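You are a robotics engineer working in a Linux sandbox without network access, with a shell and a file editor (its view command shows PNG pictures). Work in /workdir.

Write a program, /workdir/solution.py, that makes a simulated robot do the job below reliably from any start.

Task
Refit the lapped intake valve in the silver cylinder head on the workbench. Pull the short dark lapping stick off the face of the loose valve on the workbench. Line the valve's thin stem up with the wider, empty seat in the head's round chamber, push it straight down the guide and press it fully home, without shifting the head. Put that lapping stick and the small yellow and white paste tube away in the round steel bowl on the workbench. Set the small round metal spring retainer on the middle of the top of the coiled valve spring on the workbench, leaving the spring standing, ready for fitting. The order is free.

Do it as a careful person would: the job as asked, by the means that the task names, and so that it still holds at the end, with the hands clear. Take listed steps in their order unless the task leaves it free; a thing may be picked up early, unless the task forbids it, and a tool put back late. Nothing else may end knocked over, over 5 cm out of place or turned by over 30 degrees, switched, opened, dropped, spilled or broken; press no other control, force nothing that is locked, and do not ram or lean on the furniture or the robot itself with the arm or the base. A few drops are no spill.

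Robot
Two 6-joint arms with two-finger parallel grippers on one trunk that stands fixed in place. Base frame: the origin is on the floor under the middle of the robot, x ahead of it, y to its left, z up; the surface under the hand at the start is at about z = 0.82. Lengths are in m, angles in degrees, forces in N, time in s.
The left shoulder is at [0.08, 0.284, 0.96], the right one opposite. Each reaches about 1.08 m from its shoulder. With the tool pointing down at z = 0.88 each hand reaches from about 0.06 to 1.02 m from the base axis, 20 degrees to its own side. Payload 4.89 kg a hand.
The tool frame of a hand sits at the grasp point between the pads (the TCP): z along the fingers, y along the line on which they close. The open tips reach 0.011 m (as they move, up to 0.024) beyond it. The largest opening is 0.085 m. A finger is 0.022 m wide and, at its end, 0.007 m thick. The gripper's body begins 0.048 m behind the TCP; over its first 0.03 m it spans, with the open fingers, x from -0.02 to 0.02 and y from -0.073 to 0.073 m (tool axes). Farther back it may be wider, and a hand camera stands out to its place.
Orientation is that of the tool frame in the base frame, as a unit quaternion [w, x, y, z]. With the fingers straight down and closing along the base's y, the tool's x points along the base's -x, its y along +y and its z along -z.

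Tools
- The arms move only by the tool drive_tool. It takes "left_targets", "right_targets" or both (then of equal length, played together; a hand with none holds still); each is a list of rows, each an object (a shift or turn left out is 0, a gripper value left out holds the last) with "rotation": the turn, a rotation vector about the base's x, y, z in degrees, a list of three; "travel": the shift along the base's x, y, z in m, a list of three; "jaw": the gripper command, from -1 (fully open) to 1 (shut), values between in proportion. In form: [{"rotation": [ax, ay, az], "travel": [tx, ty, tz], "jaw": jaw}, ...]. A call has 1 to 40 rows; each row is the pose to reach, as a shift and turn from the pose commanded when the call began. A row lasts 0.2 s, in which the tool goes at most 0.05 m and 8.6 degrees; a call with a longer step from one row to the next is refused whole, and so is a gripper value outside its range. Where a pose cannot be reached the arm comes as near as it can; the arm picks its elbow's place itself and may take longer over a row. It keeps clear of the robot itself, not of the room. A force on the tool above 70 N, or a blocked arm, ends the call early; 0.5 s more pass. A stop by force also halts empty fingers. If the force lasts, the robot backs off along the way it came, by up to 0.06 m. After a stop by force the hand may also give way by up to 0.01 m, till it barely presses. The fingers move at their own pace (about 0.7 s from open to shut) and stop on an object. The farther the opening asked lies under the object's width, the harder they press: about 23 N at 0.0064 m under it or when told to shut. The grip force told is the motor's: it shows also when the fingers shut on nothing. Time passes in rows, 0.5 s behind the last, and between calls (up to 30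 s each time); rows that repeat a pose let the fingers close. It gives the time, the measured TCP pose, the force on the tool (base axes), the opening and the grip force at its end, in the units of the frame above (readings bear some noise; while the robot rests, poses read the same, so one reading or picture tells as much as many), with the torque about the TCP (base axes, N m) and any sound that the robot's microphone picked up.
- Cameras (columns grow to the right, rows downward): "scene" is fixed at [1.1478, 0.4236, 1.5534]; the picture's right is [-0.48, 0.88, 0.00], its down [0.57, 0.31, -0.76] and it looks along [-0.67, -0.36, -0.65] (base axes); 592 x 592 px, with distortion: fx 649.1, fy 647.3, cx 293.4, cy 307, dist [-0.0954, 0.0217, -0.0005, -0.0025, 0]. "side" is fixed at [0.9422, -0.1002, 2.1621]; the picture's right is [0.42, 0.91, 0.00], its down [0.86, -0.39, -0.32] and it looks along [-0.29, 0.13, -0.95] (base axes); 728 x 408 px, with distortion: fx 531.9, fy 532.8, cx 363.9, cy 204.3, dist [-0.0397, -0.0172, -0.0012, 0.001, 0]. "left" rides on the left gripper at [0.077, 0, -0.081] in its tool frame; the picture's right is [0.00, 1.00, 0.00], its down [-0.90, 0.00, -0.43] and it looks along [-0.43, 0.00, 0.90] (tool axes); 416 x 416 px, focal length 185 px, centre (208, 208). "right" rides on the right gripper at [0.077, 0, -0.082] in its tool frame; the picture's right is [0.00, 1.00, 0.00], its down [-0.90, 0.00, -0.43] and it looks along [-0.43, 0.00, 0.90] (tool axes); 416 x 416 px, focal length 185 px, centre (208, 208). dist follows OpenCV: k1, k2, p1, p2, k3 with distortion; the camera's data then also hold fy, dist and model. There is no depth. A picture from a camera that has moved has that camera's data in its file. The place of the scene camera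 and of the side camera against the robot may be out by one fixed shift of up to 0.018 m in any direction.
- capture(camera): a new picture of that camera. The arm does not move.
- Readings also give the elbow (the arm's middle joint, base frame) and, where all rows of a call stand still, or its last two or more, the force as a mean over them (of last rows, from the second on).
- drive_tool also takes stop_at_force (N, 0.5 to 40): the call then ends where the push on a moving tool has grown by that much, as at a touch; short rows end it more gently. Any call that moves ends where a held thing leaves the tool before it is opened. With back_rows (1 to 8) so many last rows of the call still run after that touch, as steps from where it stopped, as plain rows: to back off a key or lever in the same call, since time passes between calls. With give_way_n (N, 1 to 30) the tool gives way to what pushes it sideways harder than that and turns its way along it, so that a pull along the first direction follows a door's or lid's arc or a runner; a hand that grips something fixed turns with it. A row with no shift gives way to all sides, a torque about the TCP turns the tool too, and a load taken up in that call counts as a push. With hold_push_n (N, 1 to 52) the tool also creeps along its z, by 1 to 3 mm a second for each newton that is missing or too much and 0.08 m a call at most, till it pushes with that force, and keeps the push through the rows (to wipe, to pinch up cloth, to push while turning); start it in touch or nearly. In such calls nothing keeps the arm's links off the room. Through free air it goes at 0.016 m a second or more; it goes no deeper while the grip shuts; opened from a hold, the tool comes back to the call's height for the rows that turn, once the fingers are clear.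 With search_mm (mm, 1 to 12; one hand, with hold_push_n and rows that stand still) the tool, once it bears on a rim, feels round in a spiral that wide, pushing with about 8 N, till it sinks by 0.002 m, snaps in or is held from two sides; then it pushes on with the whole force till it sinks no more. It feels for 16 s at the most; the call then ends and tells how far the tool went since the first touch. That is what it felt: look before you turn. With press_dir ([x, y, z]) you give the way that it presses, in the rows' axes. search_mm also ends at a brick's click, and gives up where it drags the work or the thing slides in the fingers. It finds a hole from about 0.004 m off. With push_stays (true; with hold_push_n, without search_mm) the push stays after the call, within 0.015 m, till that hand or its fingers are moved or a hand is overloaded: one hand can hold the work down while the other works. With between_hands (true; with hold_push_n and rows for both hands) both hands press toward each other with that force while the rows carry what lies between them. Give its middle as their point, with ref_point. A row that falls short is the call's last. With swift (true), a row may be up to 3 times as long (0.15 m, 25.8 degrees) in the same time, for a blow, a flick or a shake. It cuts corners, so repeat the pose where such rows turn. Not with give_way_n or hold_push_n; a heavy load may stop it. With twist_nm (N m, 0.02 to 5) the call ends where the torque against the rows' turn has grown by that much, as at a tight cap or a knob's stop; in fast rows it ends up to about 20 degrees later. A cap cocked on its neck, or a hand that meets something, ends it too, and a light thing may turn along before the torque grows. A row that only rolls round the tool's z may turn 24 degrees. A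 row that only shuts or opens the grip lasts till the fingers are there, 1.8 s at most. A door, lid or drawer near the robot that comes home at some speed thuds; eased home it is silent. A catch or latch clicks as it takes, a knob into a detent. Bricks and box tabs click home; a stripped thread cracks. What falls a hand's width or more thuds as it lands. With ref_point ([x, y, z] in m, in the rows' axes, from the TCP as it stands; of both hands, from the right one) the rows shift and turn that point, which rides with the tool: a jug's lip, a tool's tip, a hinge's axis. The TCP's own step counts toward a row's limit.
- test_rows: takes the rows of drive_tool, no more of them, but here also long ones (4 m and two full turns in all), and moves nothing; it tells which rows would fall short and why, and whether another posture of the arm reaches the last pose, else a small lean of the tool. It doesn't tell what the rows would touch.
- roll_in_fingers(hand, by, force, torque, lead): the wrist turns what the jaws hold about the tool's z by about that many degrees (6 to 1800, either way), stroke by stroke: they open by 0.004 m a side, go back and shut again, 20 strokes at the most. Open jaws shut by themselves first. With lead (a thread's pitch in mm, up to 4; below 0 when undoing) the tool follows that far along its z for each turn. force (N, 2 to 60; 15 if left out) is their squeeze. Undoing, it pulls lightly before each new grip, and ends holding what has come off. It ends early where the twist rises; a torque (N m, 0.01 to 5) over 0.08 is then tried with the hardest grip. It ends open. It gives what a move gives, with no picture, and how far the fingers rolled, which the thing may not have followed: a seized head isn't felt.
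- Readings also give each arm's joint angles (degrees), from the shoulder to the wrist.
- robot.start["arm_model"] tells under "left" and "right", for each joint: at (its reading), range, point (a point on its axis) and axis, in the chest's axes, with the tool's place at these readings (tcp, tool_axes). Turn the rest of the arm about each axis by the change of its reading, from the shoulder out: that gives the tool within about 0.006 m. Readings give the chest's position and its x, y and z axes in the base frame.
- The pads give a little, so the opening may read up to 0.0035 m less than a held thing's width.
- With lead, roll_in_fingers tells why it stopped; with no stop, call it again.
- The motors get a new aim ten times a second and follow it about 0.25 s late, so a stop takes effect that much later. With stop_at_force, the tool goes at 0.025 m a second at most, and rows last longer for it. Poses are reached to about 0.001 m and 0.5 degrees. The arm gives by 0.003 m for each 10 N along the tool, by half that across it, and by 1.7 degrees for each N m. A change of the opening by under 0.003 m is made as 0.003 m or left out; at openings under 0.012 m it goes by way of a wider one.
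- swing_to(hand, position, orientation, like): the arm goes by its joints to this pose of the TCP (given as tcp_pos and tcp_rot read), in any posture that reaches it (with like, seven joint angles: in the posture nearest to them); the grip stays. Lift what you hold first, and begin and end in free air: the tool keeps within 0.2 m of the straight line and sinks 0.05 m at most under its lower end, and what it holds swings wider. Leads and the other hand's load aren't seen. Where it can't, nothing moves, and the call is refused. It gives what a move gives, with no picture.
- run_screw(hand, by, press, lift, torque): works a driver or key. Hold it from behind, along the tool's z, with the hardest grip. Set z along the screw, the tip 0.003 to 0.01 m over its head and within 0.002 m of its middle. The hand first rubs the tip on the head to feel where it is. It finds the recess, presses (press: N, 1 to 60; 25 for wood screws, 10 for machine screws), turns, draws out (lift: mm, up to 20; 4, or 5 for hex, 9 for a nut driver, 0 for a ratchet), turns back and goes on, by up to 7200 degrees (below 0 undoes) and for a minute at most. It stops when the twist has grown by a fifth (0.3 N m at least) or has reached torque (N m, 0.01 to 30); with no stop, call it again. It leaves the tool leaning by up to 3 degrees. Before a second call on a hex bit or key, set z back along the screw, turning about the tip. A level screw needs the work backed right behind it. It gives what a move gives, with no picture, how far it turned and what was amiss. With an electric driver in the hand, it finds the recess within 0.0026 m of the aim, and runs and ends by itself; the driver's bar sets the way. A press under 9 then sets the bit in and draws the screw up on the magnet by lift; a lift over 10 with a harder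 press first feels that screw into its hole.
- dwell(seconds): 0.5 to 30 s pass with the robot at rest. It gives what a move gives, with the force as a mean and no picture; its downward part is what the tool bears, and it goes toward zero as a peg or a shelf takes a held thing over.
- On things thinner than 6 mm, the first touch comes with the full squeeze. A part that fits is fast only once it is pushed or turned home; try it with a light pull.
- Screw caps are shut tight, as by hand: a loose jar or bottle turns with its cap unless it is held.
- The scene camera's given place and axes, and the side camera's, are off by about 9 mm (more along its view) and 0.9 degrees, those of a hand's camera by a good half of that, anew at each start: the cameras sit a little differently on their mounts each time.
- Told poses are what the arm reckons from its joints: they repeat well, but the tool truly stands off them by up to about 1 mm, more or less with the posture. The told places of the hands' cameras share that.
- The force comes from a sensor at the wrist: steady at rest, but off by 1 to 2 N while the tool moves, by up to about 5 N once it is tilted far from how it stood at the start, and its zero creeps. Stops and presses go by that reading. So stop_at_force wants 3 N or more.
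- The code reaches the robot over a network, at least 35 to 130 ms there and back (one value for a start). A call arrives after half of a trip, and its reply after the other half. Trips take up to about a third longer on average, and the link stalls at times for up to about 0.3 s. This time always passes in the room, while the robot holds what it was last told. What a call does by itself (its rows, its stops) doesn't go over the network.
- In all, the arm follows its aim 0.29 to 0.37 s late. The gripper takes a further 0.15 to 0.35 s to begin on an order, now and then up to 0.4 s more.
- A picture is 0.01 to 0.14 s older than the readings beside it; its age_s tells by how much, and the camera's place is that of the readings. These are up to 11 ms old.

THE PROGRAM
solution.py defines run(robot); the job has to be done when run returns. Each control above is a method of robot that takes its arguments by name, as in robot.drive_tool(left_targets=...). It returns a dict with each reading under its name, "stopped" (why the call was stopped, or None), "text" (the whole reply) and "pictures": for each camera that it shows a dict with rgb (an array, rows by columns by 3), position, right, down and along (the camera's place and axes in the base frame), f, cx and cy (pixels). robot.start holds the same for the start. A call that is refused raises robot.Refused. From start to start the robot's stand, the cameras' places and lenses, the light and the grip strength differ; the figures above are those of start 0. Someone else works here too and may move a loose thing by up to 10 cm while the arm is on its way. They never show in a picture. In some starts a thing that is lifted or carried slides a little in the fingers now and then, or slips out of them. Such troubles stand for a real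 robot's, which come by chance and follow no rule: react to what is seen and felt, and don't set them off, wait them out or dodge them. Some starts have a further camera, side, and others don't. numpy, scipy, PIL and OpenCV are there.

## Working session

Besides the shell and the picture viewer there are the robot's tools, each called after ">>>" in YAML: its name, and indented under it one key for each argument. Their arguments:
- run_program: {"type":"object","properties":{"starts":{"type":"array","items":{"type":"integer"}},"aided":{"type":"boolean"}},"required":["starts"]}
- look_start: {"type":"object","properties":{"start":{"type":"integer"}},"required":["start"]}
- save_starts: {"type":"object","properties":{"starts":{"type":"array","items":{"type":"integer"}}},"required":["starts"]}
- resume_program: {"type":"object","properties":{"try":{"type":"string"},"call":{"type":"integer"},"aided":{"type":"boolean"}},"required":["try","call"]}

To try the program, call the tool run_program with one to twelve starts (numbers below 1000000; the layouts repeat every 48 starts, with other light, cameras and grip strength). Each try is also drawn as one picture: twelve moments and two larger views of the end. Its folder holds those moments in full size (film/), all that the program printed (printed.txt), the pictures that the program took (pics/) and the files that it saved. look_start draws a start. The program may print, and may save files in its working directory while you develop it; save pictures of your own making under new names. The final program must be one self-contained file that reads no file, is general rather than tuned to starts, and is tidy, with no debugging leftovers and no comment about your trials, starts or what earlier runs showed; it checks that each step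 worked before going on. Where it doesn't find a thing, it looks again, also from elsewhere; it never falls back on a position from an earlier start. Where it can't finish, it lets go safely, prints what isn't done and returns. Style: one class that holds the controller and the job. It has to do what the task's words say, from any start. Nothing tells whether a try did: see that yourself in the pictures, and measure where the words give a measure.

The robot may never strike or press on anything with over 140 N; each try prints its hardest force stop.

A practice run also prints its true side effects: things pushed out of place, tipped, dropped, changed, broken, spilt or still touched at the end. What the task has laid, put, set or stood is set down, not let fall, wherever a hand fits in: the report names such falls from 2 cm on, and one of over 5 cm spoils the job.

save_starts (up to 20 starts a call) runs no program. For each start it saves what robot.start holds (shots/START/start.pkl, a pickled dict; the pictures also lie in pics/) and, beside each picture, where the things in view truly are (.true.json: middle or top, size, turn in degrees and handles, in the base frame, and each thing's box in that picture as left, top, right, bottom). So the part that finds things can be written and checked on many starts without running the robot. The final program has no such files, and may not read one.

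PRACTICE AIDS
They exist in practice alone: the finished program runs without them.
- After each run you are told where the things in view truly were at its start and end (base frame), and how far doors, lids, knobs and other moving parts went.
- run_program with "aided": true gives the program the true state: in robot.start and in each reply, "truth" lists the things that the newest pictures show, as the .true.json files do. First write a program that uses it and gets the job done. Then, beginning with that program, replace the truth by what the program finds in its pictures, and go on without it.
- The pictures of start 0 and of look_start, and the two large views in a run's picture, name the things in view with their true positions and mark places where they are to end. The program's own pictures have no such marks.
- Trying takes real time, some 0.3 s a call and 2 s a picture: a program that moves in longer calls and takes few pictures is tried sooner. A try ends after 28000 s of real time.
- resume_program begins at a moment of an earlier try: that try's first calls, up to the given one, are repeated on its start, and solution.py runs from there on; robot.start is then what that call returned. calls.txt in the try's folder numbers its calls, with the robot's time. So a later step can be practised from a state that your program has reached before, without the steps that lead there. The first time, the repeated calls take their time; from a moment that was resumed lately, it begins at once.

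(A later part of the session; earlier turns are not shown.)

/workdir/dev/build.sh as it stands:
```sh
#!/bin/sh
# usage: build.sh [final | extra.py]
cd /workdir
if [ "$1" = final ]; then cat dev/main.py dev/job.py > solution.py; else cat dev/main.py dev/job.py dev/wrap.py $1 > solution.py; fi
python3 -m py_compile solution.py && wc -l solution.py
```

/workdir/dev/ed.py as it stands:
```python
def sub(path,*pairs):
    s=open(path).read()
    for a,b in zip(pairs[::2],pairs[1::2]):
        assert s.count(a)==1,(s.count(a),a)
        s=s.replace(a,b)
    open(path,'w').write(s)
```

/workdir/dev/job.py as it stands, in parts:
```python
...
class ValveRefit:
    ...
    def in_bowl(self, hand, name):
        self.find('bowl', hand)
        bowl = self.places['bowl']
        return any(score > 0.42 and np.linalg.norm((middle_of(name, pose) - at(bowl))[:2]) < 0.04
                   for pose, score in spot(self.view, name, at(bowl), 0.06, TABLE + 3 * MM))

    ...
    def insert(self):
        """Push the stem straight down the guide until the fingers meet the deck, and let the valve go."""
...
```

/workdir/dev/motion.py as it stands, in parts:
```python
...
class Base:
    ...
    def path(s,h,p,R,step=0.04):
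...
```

```bash
cd /workdir && sed -n 420,700p dev/job.py; cat dev/wrap.py; cat dev/ed.py
```

```text
    def valve_in_left_hand(self, sights, spread):
        """The valve's pose as the views show it. If they don't, it is laid down, to be taken afresh."""
        pose, score = fit(sights, self.carried('left'), spread)
        if score < 0.4:
            self.park('right')
            self.lay_aside('left')
            raise RuntimeError('the valve has shifted in the left hand')
        self.grips['left'] = inverse(self.tool('left')) @ pose
        return pose

    def pull_stick_off(self, name):
        self.hold_by_stem(name)
        pull = self.meeting(at(self.carried('left')))[0]
        self.travel('left', pull @ inverse(self.grips['left']))
        self.approach('right', pull @ ON_STICK @ shift(z=-0.035), 0.025)
        valve = self.valve_in_left_hand([(between_fingers(self.look('right')), VALVE + SHAFT)], (4, 0, 3, 0, 6, 0))
        if self.move('right', valve @ ON_STICK, pace=0.005, guard=8):
            raise RuntimeError('the right hand cannot get at the stick')
        self.grip('right', 'stick', valve @ spin(X, -90), 0.006, 0.013)
        self.move('right', valve @ shift(-0.025) @ ON_STICK, pace=0.005)
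        if 'pop' not in self.state['text']:
            view = between_fingers(self.look('right'))
            if min(fit([(view, outline)], self.carried(hand), (2, 2, 2, 0, 2, 2))[1]
                   for hand, outline in (('left', VALVE), ('right', CUP))) < 0.4:
                self.release('right', 0.016)
                raise RuntimeError('the stick has not come off')
        self.loads['left'] = 'valve'
        self.move('right', upright(at(valve @ shift(-0.09)) + 0.03 * Z, yaw_and_lean(valve @ ON_STEM)[0]), pace=0.015)

    def hand_over(self):
        """Pass the valve from the left hand to the right, which takes it by the rim."""
        self.hold_by_stem('valve')
        place = self.meeting(at(self.carried('left')))[1]
        self.park('right')
        self.travel('left', place @ inverse(self.grips['left']))
        sights = [(between_fingers(self.look('left')), STEM_END)]
        before = place @ ON_RIM @ shift(z=-0.042)
        self.approach('right', before @ spin(Z, -60), 0.04)
        sights.append((between_fingers(self.look('right')), FACE))
        self.move('right', before)
        sights.append((between_fingers(self.look('right')), FACE))
        valve = self.valve_in_left_hand(sights, (3, 1, 3, 0, 5, 1))
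        if self.move('right', valve @ ON_RIM, pace=0.005, guard=8):
            raise RuntimeError('the right hand cannot get at the valve')
        self.grip('right', 'valve', valve, 0.021, 0.027)
        del self.loads['left']
        self.set_jaws('left', 0.03)
        self.back_off('left', 0.04)

    def measure_stem(self):
        """Find where the stem is in the right hand, by rolling it in front of the left camera.

        Each view gives its offset to one side; what the views have in common is the camera's own error.
        """
        start, sides, offsets, depths = self.tool('right'), [], [], []
        for roll in (0, 60, -90):
            self.move('right', start @ spin(Z, roll))
            view, tool, valve = self.look('left'), self.tool('right'), self.carried('right')
            facing = pose_along(at(valve), valve[:3, 0], at(view['pose']) - at(valve))
            pose, score = fit([(view, STEM)], facing, (3, 2, 0, 0, 0, 4))
            if score < 0.35:
                raise RuntimeError('the stem is not seen in the right hand')
            side, ends = tool[:3, :3].T @ facing[:3, 1], moved(inverse(tool) @ pose, [(0, 0, 0), TIP])
            sides.append([*side[:2], 1])
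            offsets.append(ends[:, :2] @ side[:2])
            depths.append(ends[:, 2])
        face, tip = np.c_[np.linalg.solve(sides, offsets)[:2].T, np.median(depths, 0)]
        self.grips['right'] = pose_along(face, tip - face, X)
        self.back_off('left', 0.05)
        self.park('left')

    def with_tip_at(self, point):
        """The pose of the right hand in which the valve hangs straight down with its tip at a point."""
        return pose_along(point, -Z, -X) @ shift(*-TIP) @ inverse(self.grips['right'])

    def feel_for_guide(self, mouth):
        """Dab at the floor of the port, each time where the guide is now likeliest, until the tip sinks in."""
        cells = level_grid(mouth, 5 * MM, 0.2 * MM, mouth[2])
        belief = np.exp(-np.linalg.norm(cells - mouth, axis=2) / (0.7 * MM))
        for _ in range(20):
            aim = cells[np.unravel_index(blur(belief, 3).argmax(), belief.shape)]
            self.move('right', self.with_tip_at(aim + 3 * MM * Z), pace=0.01)
            self.move('right', self.with_tip_at(aim - 7 * MM * Z), pace=0.001, guard=4)
            tip = moved(self.carried('right'), TIP)
            if tip[2] < mouth[2] - 4 * MM:
                return True
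            belief *= 1 - 0.95 * np.exp(-(np.linalg.norm(cells - tip, axis=2) / MM) ** 4)
            self.rise('right', 3 * MM)
        return False

    def insert(self):
        """Push the stem straight down the guide until the fingers meet the deck, and let the valve go."""
        for _ in range(3):
            guide = at(self.places['head'])
            self.travel('right', self.with_tip_at(guide + 0.015 * Z))
            if (head := self.still_there('right', 'head', 0.003)) is not None:
                break
            self.find('head', 'right')
        else:
            raise RuntimeError('the head does not stay in its place')
        guide = (guide + at(head)) / 2
        if self.feel_for_guide(guide - GUIDE_DEPTH * Z):
            depth = self.carried('right')[2, 3] - guide[2] - 0.002
            self.move('right', shift(z=-depth) @ self.tool('right'), pace=0.002, guard=8)
        if self.carried('right')[2, 3] > guide[2] + 0.012:
            self.move('right', self.with_tip_at(guide + 0.015 * Z), pace=0.01)
            raise RuntimeError('the stem does not go down the guide')
        self.rise('right', MM)
        self.release('right', 0.01)
        self.rise('right', 0.02)

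    def seated(self):
        self.find('head', 'right')
        return fit([(self.view, SEATED)], self.places['head'], (0.5, 0.5, 0, 0, 0, 0))[1] > 0.6

    def press_home(self):
        """Press on the valve's face with shut fingers, and tell whether it is down on its seat."""
        home = self.places['head'] @ shift(z=finger_reach(0) - SEAT_DEPTH)
        home = self.choose('right', [home @ spin(Y, 180), home @ spin(X, 180)], 0)
        self.travel('right', shift(z=0.03) @ home, 0)
        self.set_jaws('right', 0)
        pressed = self.move('right', shift(z=-0.012) @ home, pace=0.002, guard=18)
        height = self.tool('right')[2, 3] - home[2, 3]
        self.rise('right', 0.035)
        return pressed and height < 0.002

    def fit_valve(self, name):
        if self.holder(name) or not self.seated():
            if self.holder(name) == 'right' and self.grips['right'][2, 0] > 0.8:
                place = self.meeting(at(self.carried('right')))[1]
                self.travel('right', place @ ON_RIM)
                self.approach('left', place @ ON_STEM @ shift(z=-0.04), 0.03)
            else:
                self.hand_over()
            self.measure_stem()
            self.insert()
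        if not (self.press_home() and self.seated()):
            raise RuntimeError('the valve is not home')

    # ------------------------------------------------------------ the retainer

    def retainer_on_spring(self, hand):
        """The retainer's pose if it lies on the spring; else None."""
        spring = self.places['spring']
        place = self.inspect(hand, 'retainer', spring, spring[2, 3])
        return place if place is not None and apart(place, spring) < 0.01 else None

    def turn_over(self, hand):
        """Tip the retainer onto its flange: take it with the hand leaning one way and let go leaning the other."""
        self.lay_aside(hand, np.array([0.3, 0.1 * SIDES[hand], TABLE]))
        hand = self.find('retainer', hand)
        place, corner = self.places['retainer'], shift(0.011, 0, finger_reach(0.02))
        over = spin(Y, 72) @ shift(0.011, 0, -finger_reach(0.02))
        end = self.choose(hand, [upright(at(place), yaw) @ over for yaw in np.multiply((90, -90, 60, -60, 30, -30), DEG)], 0.03)
        start = shift(z=-MM) @ end @ inverse(over) @ spin(Y, -46) @ inverse(corner)
        self.travel(hand, shift(z=0.03) @ start, 0.034)
        if self.move(hand, start, pace=0.002, guard=3):
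            self.rise(hand, MM)
        self.grip(hand, 'retainer', place, 0.016, 0.023)
        self.travel(hand, shift(z=0.015) @ end)
        self.move(hand, end, pace=0.002, guard=3)
        self.release(hand, 0.014)
        self.rise(hand, 0.04)

    def set_retainer(self, name):
        hand = self.holder(name) or 'left'
        for _ in range(5):
            if hand not in self.loads:
                if (place := self.retainer_on_spring(hand)) is None:
                    self.find('spring', hand)
                    hand = self.find(name, hand)
                elif apart(place, self.places['spring']) < 1.5 * MM:
                    return
                else:
                    self.places[name] = place
                self.take(hand, name)
            if self.width(hand) > 0.016:
                self.turn_over(hand)
                continue
            top = at(self.places['spring']) + RESTS[name][0] * MM * Z
            pose = self.choose(hand, [pose_of(top, turn(Z * yaw)) @ inverse(self.grips[hand]) for yaw in YAWS])
            self.travel(hand, shift(z=0.018) @ pose @ shift(-0.025))
            if self.still_there(hand, 'spring', 0.003) is None:
                self.find('spring', hand)
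            else:
                self.move(hand, shift(z=0.016) @ pose, pace=0.015)
                self.set_down(hand, pose, 0.008)
        raise RuntimeError('the retainer is not on the middle of the spring')

    # ------------------------------------------------------------ the whole job

    def get_ready(self):
        """Set up the cameras, look the bench over and find what the hands must keep clear of."""
        for hand in SIDES:
            self.calibrate(hand)
            self.park(hand)
        self.survey = list(self.sweep(np.array([0.36, -0.33, TABLE])))
        for name, hand in (('head', 'right'), ('bowl', 'right'), ('spring', 'left')):
            self.find(name, hand)

    def clear_hands(self, keep=()):
        """Lay down all loads but those to keep, and take the empty hands out of the way."""
        for hand in SIDES:
            if hand not in self.loads and self.tool(hand)[2, 3] < TABLE + 0.15:
                self.attempt(self.back_off, hand, 0.04)
            self.park(hand)
        for hand, name in list(self.loads.items()):
            if name not in keep:
                self.lay_aside(hand)
                self.park(hand)

    def attempt(self, action, *arguments):
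        try:
            action(*arguments)
        except RuntimeError as trouble:
            print(f'Trouble: {trouble}.')
            return False
        return True

    def run(self):
        steps = {'tube': (self.put_away, 'the paste tube is not in the bowl'),
                 'valve and stick': (self.pull_stick_off, 'the stick is not off the valve'),
                 'stick': (self.put_away, 'the stick is not in the bowl'),
                 'valve': (self.fit_valve, 'the valve is not home in the head'),
                 'retainer': (self.set_retainer, 'the retainer is not on the spring')}
        tries = dict.fromkeys(steps, TRIES if any(self.attempt(self.get_ready) for _ in range(2)) else 0)
        while due := [name for name in steps if tries[name]
                      and not (name in ('stick', 'valve') and 'valve and stick' in steps)]:
            name = min(due, key=lambda name: self.holder(name) is None)
            tries[name] -= 1
            if self.attempt(steps[name][0], name):
                del steps[name]
            else:
                self.attempt(self.clear_hands, [name for name in due if tries[name]])
        any(self.attempt(self.clear_hands) for _ in range(3))
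        print('Not done: ' + '; '.join(text for _, text in steps.values()) + '.' if steps else 'All is done.')


def run(robot):
    ValveRefit(robot).run()


# ======================= development wrapper =======================
import pickle, builtins, traceback, sys, time
np.set_printoptions(precision=1, suppress=True, linewidth=200)
_log = open('log.txt', 'w')
def log(*a): _log.write(' '.join(str(x) for x in a) + '\n'); _log.flush()
def print(*a): log('PRINT', *a); builtins.print('t=%.0f' % Dev.me.state['t'], *a)
def mm(p): return np.asarray(p) * 1e3
def ps(p): return '%s yaw %.0f' % (mm(at(p)), np.arctan2(p[1, 0], p[0, 0]) / DEG)
_fit, _spot = fit, spot
def fit(sights, pose, spread):
    p, s = _fit(sights, pose, spread); who = sys._getframe(1).f_code.co_name
    if who != 'spot':
        d = inverse(pose) @ p; log('      fit', who, '%.2f' % s, 'd', mm(at(d)), 'rot', Rotation.from_matrix(d[:3, :3]).as_rotvec() / DEG)
    return p, s
def spot(view, name, *a):
    r = _spot(view, name, *a); log('      spot', name, view.get('n'), ' | '.join('%.2f %s' % (s, ps(p)) for p, s in r[:2] if s > 0.25)); return r
class Dev(ValveRefit):
    def __init__(s, robot):
        Dev.me = s; s.n = 0; s.T = {}; s.calls = 0
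        super().__init__(robot)
    def call(s, control, **k):
        s.calls += 1
        try: return super().call(control, **k)
        finally:
            ex = [l for l in s.state['text'].split('\n') if not l.startswith(('t:', 'left_', 'right_', 'chest', 'taken', 'left joints', 'right joints'))]
            if ex: log('      TEXT', [e[:110] for e in ex])
    def follow(s, hand, poses, opening=None, guard=None):
        r = super().follow(hand, poses, opening, guard); T = s.tool(hand); y, l = yaw_and_lean(T)
        who = [sys._getframe(i).f_code.co_name for i in range(1, 6)]; who = [w for w in who if w not in ('move', 'follow', '<genexpr>', 'traced')][:2]
        log('   #%d t=%.0f %s %s yaw %.0f lean %.0f e %s F %s w %.1f %s %s' % (s.calls, s.state['t'], hand[0].upper(), mm(at(T)), y / DEG, np.linalg.norm(l) / DEG, mm(at(T) - at(poses[-1])), s.state[hand + '_wrist_force'], s.width(hand) * 1e3, 'TOUCH' if r else '', '<'.join(who)))
        return r
    def set_jaws(s, hand, o):
        w = super().set_jaws(hand, o); log('   #%d jaws %s %.1f -> %.1f F %s' % (s.calls, hand, o * 1e3, w * 1e3, s.state[hand + '_wrist_force'])); return w
    def picture(s, hand):
        s.call('dwell', seconds=0.5); s.calls += 1
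        r = s.robot.capture(camera=hand); pic = r['pictures'][hand]; s.n += 1
        for t in r.get('truth', []):
            o = s.T.get(t['name'])
            if o and 'centre' in t and np.abs(np.array(o['centre']) - t['centre']).max() > 0.0015 and t['name'] != 'tube cap': log('      MOVED', t['name'], o['centre'], '->', t['centre'], t.get('yaw'), t.get('tilt'))
            s.T[t['name']] = t
        d = dict(pic, state={k: v for k, v in s.state.items() if k not in ('pictures', 'arm_model', 'truth')}, truth=dict(s.T), cam=hand, places=dict(s.places), loads=dict(s.loads), grips=dict(s.grips))
        if hand in s.mounts: d.update(wood=s.wood[hand], mount=s.mounts[hand])
        pickle.dump(d, open('%03d.pkl' % s.n, 'wb')); log('      pic %03d' % s.n, hand)
        pickle.dump({k: getattr(s, k) for k in ('arms', 'chest', 'wood', 'mounts', 'clutter', 'places', 'loads', 'grips', 'dropped')}, open('state.pk', 'wb'))
        return pic
    def look(s, hand):
        v = super().look(hand); v['n'] = s.n; return v
def traced(name):
    f = getattr(ValveRefit, name)
    def g(s, *a):
        log(name, *[x for x in a if isinstance(x, str)]); r = f(s, *a)
        if name == 'find': log('   found', a[0], ps(s.places[a[0]]))
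        if name == 'calibrate': log('   mount', mm(s.mounts[a[0]][:3]), s.mounts[a[0]][3:] / DEG)
        if name == 'measure_stem': log('   face', mm(at(s.grips['right'])), 'tip', mm(moved(s.grips['right'], TIP)))
        if name == 'meeting': log('   at', ps(r[0]))
        if name in ('in_bowl', 'seated', 'press_home'): log('   ->', r)
        return r
    setattr(Dev, name, g)
for _n in 'calibrate find take set_down lay_aside in_bowl put_away meeting pull_stick_off hand_over measure_stem insert seated press_home fit_valve set_retainer clear_hands turn_over drag_clear'.split():
    if hasattr(ValveRefit, _n): traced(_n)
def run(robot):
    t = time.process_time()
    try: Dev(robot).run()
    except Exception: print(traceback.format_exc()[-700:])
    log('cpu', time.process_time() - t)
def sub(path,*pairs):
    s=open(path).read()
    for a,b in zip(pairs[::2],pairs[1::2]):
        assert s.count(a)==1,(s.count(a),a)
        s=s.replace(a,b)
    open(path,'w').write(s)
```

```bash
cd /workdir && python3 - <<'E'
import sys; sys.path.insert(0,'dev')
from ed import sub
sub('dev/job.py','score > 0.42 and','score > 0.48 and')
E
dev/build.sh
```

```text
1109 solution.py
```

>>> run_program:
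  starts: [12,13,14,15,16,17,18,19]
  aided: true

```text
start 12: the program ran to its end; ended at 462 s after 227 calls; force stops 0; side effects: none; picture: runs/013_start12/film.png
truly, at the start (base frame, m): intake valve middle [0.585, 0.1, 0.835], turned -136.0 degrees; intake valve guide top [0.624, -0.058, 0.834], turned 15.0 degrees; lapping stick middle [0.648, 0.076, 0.829], turned -136.0 degrees; steel wash bowl middle [0.83, 0.06, 0.85], turned -90.0 degrees; valve paste tube middle [0.529, -0.22, 0.829], turned 10.0 degrees; spring retainer middle [0.43, 0.24, 0.823], turned -90.0 degrees; valve spring middle [0.55, 0.28, 0.838], turned -90.0 degrees; exhaust valve middle [0.63, -0.083, 0.867], turned 15.0 degrees; cylinder head middle [0.615, -0.069, 0.865], turned 15.0 degrees; tube cap middle [0.499, -0.22, 0.83], turned 10.0 degrees; steel valve tray middle [0.75, 0.26, 0.842], turned -84.0 degrees; cotton rag middle [0.578, 0.476, 0.821], its own corners [[0.47, 0.583, 0.822], [0.471, 0.367, 0.822], [0.689, 0.368, 0.821], [0.685, 0.588, 0.822]], 98% lying open; wire brush middle [0.658, -0.309, 0.828], turned -110.0 degrees; torch middle [0.88, 0.47, 0.842], turned -75.0 degrees
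truly, at the end (base frame, m): intake valve middle [0.624, -0.058, 0.867], turned -13.0 degrees; intake valve guide top [0.624, -0.058, 0.834], turned 15.0 degrees; lapping stick middle [0.821, 0.078, 0.831], turned -58.0 degrees; steel wash bowl middle [0.83, 0.06, 0.85], turned -90.0 degrees; valve paste tube middle [0.838, 0.052, 0.833], turned 42.0 degrees; spring retainer middle [0.598, 0.315, 0.859], turned -90.0 degrees; valve spring middle [0.598, 0.315, 0.838], turned -89.0 degrees; bottle cap middle [0.35, -0.7, 1.019], turned -90.0 degrees; labelled petrol bottle middle [0.35, -0.7, 0.921], turned -90.0 degrees; paint brush middle [0.55, -0.58, 0.827], turned -70.0 degrees; cotton rag middle [0.578, 0.476, 0.821], its own corners [[0.47, 0.583, 0.822], [0.471, 0.367, 0.822], [0.689, 0.368, 0.821], [0.685, 0.588, 0.822]], 98% lying open; wire brush middle [0.658, -0.309, 0.828], turned -110.0 degrees
truly, parts that move: right workbench drawer slides from 0 (shut) to 320 (open) mm: 0 at the start, 0 to 0 on the way, 0 at the end; left workbench drawer slides from 0 (shut) to 320 (open) mm: 0 at the start, 0 to 0 on the way, 0 at the end
t=462 All is done.

start 13: the program ran to its end; ended at 460 s after 216 calls; force stops 0; side effects: none; picture: runs/013_start13/film.png
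truly, at the start (base frame, m): intake valve middle [0.585, 0.0, 0.835], turned -136.0 degrees; intake valve guide top [0.624, -0.158, 0.834], turned 15.0 degrees; lapping stick middle [0.648, -0.024, 0.829], turned -136.0 degrees; steel wash bowl middle [0.83, -0.04, 0.85], turned -90.0 degrees; valve paste tube middle [0.529, -0.32, 0.829], turned 10.0 degrees; spring retainer middle [0.43, 0.14, 0.823], turned -90.0 degrees; valve spring middle [0.55, 0.18, 0.838], turned -90.0 degrees; exhaust valve middle [0.63, -0.183, 0.867], turned 15.0 degrees; cylinder head middle [0.615, -0.169, 0.865], turned 15.0 degrees; tube cap middle [0.499, -0.32, 0.83], turned 10.0 degrees; steel valve tray middle [0.75, 0.16, 0.842], turned -84.0 degrees; cotton rag middle [0.578, 0.376, 0.821], its own corners [[0.47, 0.483, 0.822], [0.471, 0.267, 0.822], [0.689, 0.268, 0.821], [0.685, 0.488, 0.822]], 98% lying open; wire brush middle [0.658, -0.409, 0.828], turned -110.0 degrees; torch middle [0.88, 0.37, 0.842], turned -75.0 degrees
truly, at the end (base frame, m): intake valve middle [0.623, -0.158, 0.867], turned -20.0 degrees; lapping stick middle [0.821, -0.021, 0.832], turned -62.0 degrees; steel wash bowl middle [0.831, -0.039, 0.85], turned -89.0 degrees; valve paste tube middle [0.839, -0.052, 0.833], turned 38.0 degrees; spring retainer middle [0.55, 0.181, 0.859], turned -90.0 degrees; valve spring middle [0.55, 0.18, 0.838], turned -90.0 degrees; labelled petrol bottle middle [0.35, -0.8, 0.921], turned -90.0 degrees; cotton rag middle [0.578, 0.376, 0.821], its own corners [[0.47, 0.483, 0.822], [0.471, 0.267, 0.822], [0.689, 0.268, 0.821], [0.685, 0.488, 0.822]], 98% lying open; paint brush middle [0.55, -0.68, 0.827], turned -70.0 degrees; wire brush middle [0.658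, -0.409, 0.828], turned -110.0 degrees
truly, parts that move: left workbench drawer slides from 0 (shut) to 320 (open) mm: 0 at the start, 0 to 0 on the way, 0 at the end; right workbench drawer slides from 0 (shut) to 320 (open) mm: 0 at the start, 0 to 0 on the way, 0 at the end
t=460 All is done.

start 14: the program ran to its end; ended at 583 s after 295 calls; force stops 0; side effects: none; picture: runs/013_start14/film.png
truly, at the start (base frame, m): intake valve middle [0.585, 0.05, 0.835], turned -136.0 degrees; intake valve guide top [0.624, -0.108, 0.834], turned 15.0 degrees; lapping stick middle [0.648, 0.026, 0.829], turned -136.0 degrees; steel wash bowl middle [0.83, 0.01, 0.85], turned -90.0 degrees; valve paste tube middle [0.529, -0.27, 0.829], turned 10.0 degrees; spring retainer middle [0.43, 0.19, 0.823], turned -90.0 degrees; valve spring middle [0.55, 0.23, 0.838], turned -90.0 degrees; exhaust valve middle [0.63, -0.133, 0.867], turned 15.0 degrees; cylinder head middle [0.615, -0.119, 0.865], turned 15.0 degrees; tube cap middle [0.499, -0.27, 0.83], turned 10.0 degrees; wire brush middle [0.658, -0.359, 0.828], turned -110.0 degrees; cotton rag middle [0.578, 0.426, 0.821], its own corners [[0.47, 0.532, 0.822], [0.471, 0.317, 0.822], [0.689, 0.318, 0.821], [0.685, 0.538, 0.822]], 98% lying open; steel valve tray middle [0.75, 0.21, 0.842], turned -84.0 degrees
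truly, at the end (base frame, m): intake valve middle [0.624, -0.108, 0.867], turned -10.0 degrees; intake valve guide top [0.624, -0.108, 0.834], turned 15.0 degrees; lapping stick middle [0.82, 0.028, 0.831], turned -60.0 degrees; steel wash bowl middle [0.83, 0.01, 0.85], turned -90.0 degrees; valve paste tube middle [0.837, -0.001, 0.833], turned 36.0 degrees; spring retainer middle [0.55, 0.229, 0.859], turned -90.0 degrees; valve spring middle [0.55, 0.23, 0.838], turned -90.0 degrees; bottle cap middle [0.35, -0.75, 1.019], turned -90.0 degrees; labelled petrol bottle middle [0.35, -0.75, 0.921], turned -90.0 degrees; cotton rag middle [0.578, 0.426, 0.821], its own corners [[0.47, 0.532, 0.822], [0.471, 0.317, 0.822], [0.689, 0.318, 0.821], [0.685, 0.538, 0.822]], 98% lying open; paint brush middle [0.55, -0.63, 0.827], turned -70.0 degrees; wire brush middle [0.658, -0.359, 0.828], turned -110.0 degrees
truly, parts that move: left workbench drawer slides from 0 (shut) to 320 (open) mm: 0 at the start, 0 to 0 on the way, 0 at the end
t=458 Trouble: the stem does not go down the guide.
t=583 All is done.

start 15: the program ran to its end; ended at 464 s after 218 calls; force stops 0; side effects: none; picture: runs/013_start15/film.png
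truly, at the start (base frame, m): intake valve middle [0.585, 0.1, 0.835], turned -136.0 degrees; lapping stick middle [0.648, 0.076, 0.829], turned -136.0 degrees; steel wash bowl middle [0.83, 0.06, 0.85], turned -90.0 degrees; valve paste tube middle [0.529, -0.22, 0.829], turned 10.0 degrees; spring retainer middle [0.43, 0.24, 0.823], turned -90.0 degrees; valve spring middle [0.55, 0.28, 0.838], turned -90.0 degrees; exhaust valve middle [0.63, -0.083, 0.867], turned 15.0 degrees; cylinder head middle [0.615, -0.069, 0.865], turned 15.0 degrees; cotton rag middle [0.578, 0.476, 0.821], its own corners [[0.47, 0.583, 0.822], [0.471, 0.367, 0.822], [0.689, 0.368, 0.821], [0.685, 0.588, 0.822]], 98% lying open; tube cap middle [0.499, -0.22, 0.83], turned 10.0 degrees; steel valve tray middle [0.75, 0.26, 0.842], turned -84.0 degrees; wire brush middle [0.658, -0.309, 0.828], turned -110.0 degrees; torch middle [0.88, 0.47, 0.842], turned -75.0 degrees
truly, at the end (base frame, m): intake valve middle [0.623, -0.058, 0.867], turned -5.0 degrees; lapping stick middle [0.82, 0.077, 0.831], turned -58.0 degrees; steel wash bowl middle [0.83, 0.06, 0.85], turned -90.0 degrees; valve paste tube middle [0.838, 0.053, 0.833], turned 43.0 degrees; spring retainer middle [0.55, 0.28, 0.859], turned -90.0 degrees; valve spring middle [0.55, 0.28, 0.838], turned -90.0 degrees; bottle cap middle [0.35, -0.7, 1.019], turned -90.0 degrees; labelled petrol bottle middle [0.35, -0.7, 0.921], turned -90.0 degrees; paint brush middle [0.55, -0.58, 0.827], turned -70.0 degrees; cotton rag middle [0.578, 0.476, 0.821], its own corners [[0.47, 0.583, 0.822], [0.471, 0.367, 0.822], [0.689, 0.368, 0.821], [0.685, 0.588, 0.822]], 98% lying open; wire brush middle [0.658, -0.309, 0.828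], turned -110.0 degrees
truly, parts that move: right workbench drawer slides from 0 (shut) to 320 (open) mm: 0 at the start, 0 to 0 on the way, 0 at the end; left workbench drawer slides from 0 (shut) to 320 (open) mm: 0 at the start, 0 to 0 on the way, 0 at the end
t=464 All is done.

start 16: the program ran to its end; ended at 461 s after 216 calls; force stops 0; side effects: none; picture: runs/013_start16/film.png
truly, at the start (base frame, m): intake valve middle [0.585, 0.0, 0.835], turned -136.0 degrees; lapping stick middle [0.648, -0.024, 0.829], turned -136.0 degrees; steel wash bowl middle [0.83, -0.04, 0.85], turned -90.0 degrees; valve paste tube middle [0.529, -0.32, 0.829], turned 10.0 degrees; spring retainer middle [0.43, 0.14, 0.823], turned -90.0 degrees; valve spring middle [0.55, 0.18, 0.838], turned -90.0 degrees; exhaust valve middle [0.63, -0.183, 0.867], turned 15.0 degrees; cylinder head middle [0.615, -0.169, 0.865], turned 15.0 degrees; tube cap middle [0.499, -0.32, 0.83], turned 10.0 degrees; steel valve tray middle [0.75, 0.16, 0.842], turned -84.0 degrees; wire brush middle [0.658, -0.409, 0.828], turned -110.0 degrees; cotton rag middle [0.578, 0.376, 0.821], its own corners [[0.47, 0.482, 0.822], [0.471, 0.267, 0.822], [0.689, 0.268, 0.821], [0.685, 0.488, 0.822]], 98% lying open
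truly, at the end (base frame, m): intake valve middle [0.623, -0.158, 0.867], turned -11.0 degrees; lapping stick middle [0.821, -0.021, 0.832], turned -63.0 degrees; steel wash bowl middle [0.83, -0.04, 0.85], turned -90.0 degrees; valve paste tube middle [0.838, -0.05, 0.833], turned 36.0 degrees; spring retainer middle [0.55, 0.18, 0.859], turned -90.0 degrees; valve spring middle [0.55, 0.18, 0.838], turned -90.0 degrees; bottle cap middle [0.35, -0.8, 1.019], turned -90.0 degrees; labelled petrol bottle middle [0.35, -0.8, 0.921], turned -90.0 degrees; cotton rag middle [0.578, 0.376, 0.821], its own corners [[0.47, 0.482, 0.822], [0.471, 0.267, 0.822], [0.689, 0.268, 0.821], [0.685, 0.488, 0.822]], 98% lying open; paint brush middle [0.55, -0.68, 0.827], turned -70.0 degrees; wire brush middle [0.658, -0.409, 0.828], turned -110.0 degrees
truly, parts that move: right workbench drawer slides from 0 (shut) to 320 (open) mm: 0 at the start, 0 to 0 on the way, 0 at the end; left workbench drawer slides from 0 (shut) to 320 (open) mm: 0 at the start, 0 to 0 on the way, 0 at the end
t=461 All is done.

start 17: the program ran to its end; ended at 479 s after 235 calls; force stops 0; side effects: none; picture: runs/013_start17/film.png
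truly, at the start (base frame, m): intake valve middle [0.585, 0.05, 0.835], turned -136.0 degrees; intake valve guide top [0.624, -0.108, 0.834], turned 15.0 degrees; lapping stick middle [0.648, 0.026, 0.829], turned -136.0 degrees; steel wash bowl middle [0.83, 0.01, 0.85], turned -90.0 degrees; valve paste tube middle [0.529, -0.27, 0.829], turned 10.0 degrees; spring retainer middle [0.43, 0.19, 0.823], turned -90.0 degrees; valve spring middle [0.55, 0.23, 0.838], turned -90.0 degrees; exhaust valve middle [0.63, -0.133, 0.867], turned 15.0 degrees; cylinder head middle [0.615, -0.119, 0.865], turned 15.0 degrees; wire brush middle [0.658, -0.359, 0.828], turned -110.0 degrees; steel valve tray middle [0.75, 0.21, 0.842], turned -84.0 degrees; cotton rag middle [0.578, 0.426, 0.821], its own corners [[0.47, 0.532, 0.822], [0.471, 0.317, 0.822], [0.689, 0.318, 0.821], [0.685, 0.538, 0.822]], 98% lying open; tube cap middle [0.499, -0.27, 0.83], turned 10.0 degrees; oil can middle [0.87, -0.4, 0.913], turned 70.0 degrees; torch middle [0.88, 0.42, 0.842], turned -75.0 degrees
truly, at the end (base frame, m): intake valve middle [0.624, -0.108, 0.867], turned -10.0 degrees; lapping stick middle [0.82, 0.028, 0.831], turned -61.0 degrees; steel wash bowl middle [0.83, 0.01, 0.85], turned -90.0 degrees; valve paste tube middle [0.838, 0.0, 0.833], turned 39.0 degrees; spring retainer middle [0.55, 0.23, 0.859], turned -90.0 degrees; valve spring middle [0.55, 0.23, 0.838], turned -90.0 degrees; bottle cap middle [0.35, -0.75, 1.019], turned -90.0 degrees; labelled petrol bottle middle [0.35, -0.75, 0.921], turned -90.0 degrees; cotton rag middle [0.578, 0.426, 0.821], its own corners [[0.47, 0.532, 0.822], [0.471, 0.317, 0.822], [0.689, 0.318, 0.821], [0.685, 0.538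, 0.822]], 98% lying open; paint brush middle [0.55, -0.63, 0.827], turned -70.0 degrees; spray can middle [0.3, -0.83, 1.411], turned 175.0 degrees; wire brush middle [0.658, -0.359, 0.828], turned -110.0 degrees
truly, parts that move: left workbench drawer slides from 0 (shut) to 320 (open) mm: 0 at the start, 0 to 0 on the way, 0 at the end
t=203 Trouble: the tube slipped out of the right hand.
t=478 All is done.

start 18: the program ran to its end; ended at 1072 s after 594 calls; force stops 0; side effects: none; picture: runs/013_start18/film.png
truly, at the start (base frame, m): intake valve middle [0.585, 0.1, 0.835], turned -136.0 degrees; intake valve guide top [0.624, -0.058, 0.834], turned 15.0 degrees; lapping stick middle [0.648, 0.076, 0.829], turned -136.0 degrees; steel wash bowl middle [0.83, 0.06, 0.85], turned -90.0 degrees; valve paste tube middle [0.529, -0.22, 0.829], turned 10.0 degrees; spring retainer middle [0.43, 0.24, 0.823], turned -90.0 degrees; valve spring middle [0.55, 0.28, 0.838], turned -90.0 degrees; cotton rag middle [0.578, 0.476, 0.821], its own corners [[0.47, 0.583, 0.822], [0.471, 0.367, 0.822], [0.689, 0.368, 0.821], [0.685, 0.588, 0.822]], 98% lying open; steel valve tray middle [0.75, 0.26, 0.842], turned -84.0 degrees; exhaust valve middle [0.63, -0.083, 0.867], turned 15.0 degrees; cylinder head middle [0.615, -0.069, 0.865], turned 15.0 degrees; tube cap middle [0.499, -0.22, 0.83], turned 10.0 degrees; torch middle [0.88, 0.47, 0.842], turned -75.0 degrees
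truly, at the end (base frame, m): intake valve middle [0.502, 0.16, 0.828], turned -53.0 degrees; intake valve guide top [0.624, -0.058, 0.834], turned 15.0 degrees; lapping stick middle [0.66, 0.252, 0.828], turned 47.0 degrees; steel wash bowl middle [0.859, 0.098, 0.85], turned -107.0 degrees; valve paste tube middle [0.833, -0.116, 0.823], turned -94.0 degrees; spring retainer middle [0.55, 0.281, 0.859], turned -90.0 degrees; valve spring middle [0.55, 0.28, 0.838], turned -90.0 degrees; bottle cap middle [0.35, -0.7, 1.019], turned -90.0 degrees; labelled petrol bottle middle [0.35, -0.7, 0.921], turned -90.0 degrees; paint brush middle [0.55, -0.58, 0.827], turned -70.0 degrees; cotton rag middle [0.578, 0.476, 0.821], its own corners [[0.47, 0.583, 0.822], [0.471, 0.367, 0.822], [0.689, 0.368, 0.821], [0.685, 0.588, 0.822]], 98% lying open; wire brush middle [0.658, -0.309, 0.828], turned -110.0 degrees
truly, parts that move: left workbench drawer slides from 0 (shut) to 320 (open) mm: 0 at the start, 0 to 0 on the way, 0 at the end
t=200 Trouble: the tube slipped out of the right hand.
t=227 Trouble: the tube slipped out of the right hand.
t=254 Trouble: something is in the right hand's way.
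t=278 Trouble: something is in the right hand's way.
t=302 Trouble: something is in the right hand's way.
t=324 Trouble: something is in the right hand's way.
t=355 Trouble: the right hand missed the tube.
t=368 Trouble: a place is out of the right hand's reach.
t=422 Trouble: the stick has not come off.
t=455 Trouble: the valve has shifted in the left hand.
t=538 Trouble: the valve and stick was not found.
t=638 Trouble: the valve and stick was not found.
t=734 Trouble: the valve and stick was not found.
t=823 Trouble: the valve and stick was not found.
t=915 Trouble: the valve and stick was not found.
t=1013 Trouble: the valve and stick was not found.
t=1072 Not done: the paste tube is not in the bowl; the stick is not off the valve; the stick is not in the bowl; the valve is not home in the head.

start 19: the program ran to its end; ended at 493 s after 250 calls; force stops 0; side effects: none; picture: runs/013_start19/film.png
truly, at the start (base frame, m): intake valve middle [0.585, 0.0, 0.835], turned -136.0 degrees; intake valve guide top [0.624, -0.158, 0.834], turned 15.0 degrees; lapping stick middle [0.648, -0.024, 0.829], turned -136.0 degrees; steel wash bowl middle [0.83, -0.04, 0.85], turned -90.0 degrees; valve paste tube middle [0.529, -0.32, 0.829], turned 10.0 degrees; spring retainer middle [0.43, 0.14, 0.823], turned -90.0 degrees; valve spring middle [0.55, 0.18, 0.838], turned -90.0 degrees; exhaust valve middle [0.63, -0.183, 0.867], turned 15.0 degrees; cylinder head middle [0.615, -0.169, 0.865], turned 15.0 degrees; cotton rag middle [0.578, 0.376, 0.821], its own corners [[0.47, 0.482, 0.822], [0.471, 0.267, 0.822], [0.689, 0.268, 0.821], [0.685, 0.488, 0.822]], 98% lying open; tube cap middle [0.499, -0.32, 0.83], turned 10.0 degrees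; wire brush middle [0.658, -0.409, 0.828], turned -110.0 degrees; steel valve tray middle [0.75, 0.16, 0.842], turned -84.0 degrees; oil can middle [0.87, -0.45, 0.913], turned 70.0 degrees
truly, at the end (base frame, m): intake valve middle [0.623, -0.158, 0.867], turned -11.0 degrees; intake valve guide top [0.624, -0.158, 0.834], turned 15.0 degrees; lapping stick middle [0.821, -0.022, 0.831], turned -63.0 degrees; steel wash bowl middle [0.83, -0.04, 0.85], turned -90.0 degrees; valve paste tube middle [0.837, -0.049, 0.833], turned 37.0 degrees; spring retainer middle [0.549, 0.18, 0.859], turned -90.0 degrees; valve spring middle [0.55, 0.18, 0.838], turned -90.0 degrees; bottle cap middle [0.35, -0.8, 1.019], turned -90.0 degrees; labelled petrol bottle middle [0.35, -0.8, 0.921], turned -90.0 degrees; cotton rag middle [0.578, 0.376, 0.821], its own corners [[0.47, 0.482, 0.822], [0.471, 0.267, 0.822], [0.689, 0.268, 0.821], [0.685, 0.488, 0.822]], 98% lying open; paint brush middle [0.55, -0.68, 0.827], turned -70.0 degrees; wire brush middle [0.658, -0.409, 0.828], turned -110.0 degrees
truly, parts that move: left workbench drawer slides from 0 (shut) to 320 (open) mm: 0 at the start, 0 to 0 on the way, 0 at the end; right workbench drawer slides from 0 (shut) to 320 (open) mm: 0 at the start, 0 to 0 on the way, 0 at the end
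t=493 All is done.
```

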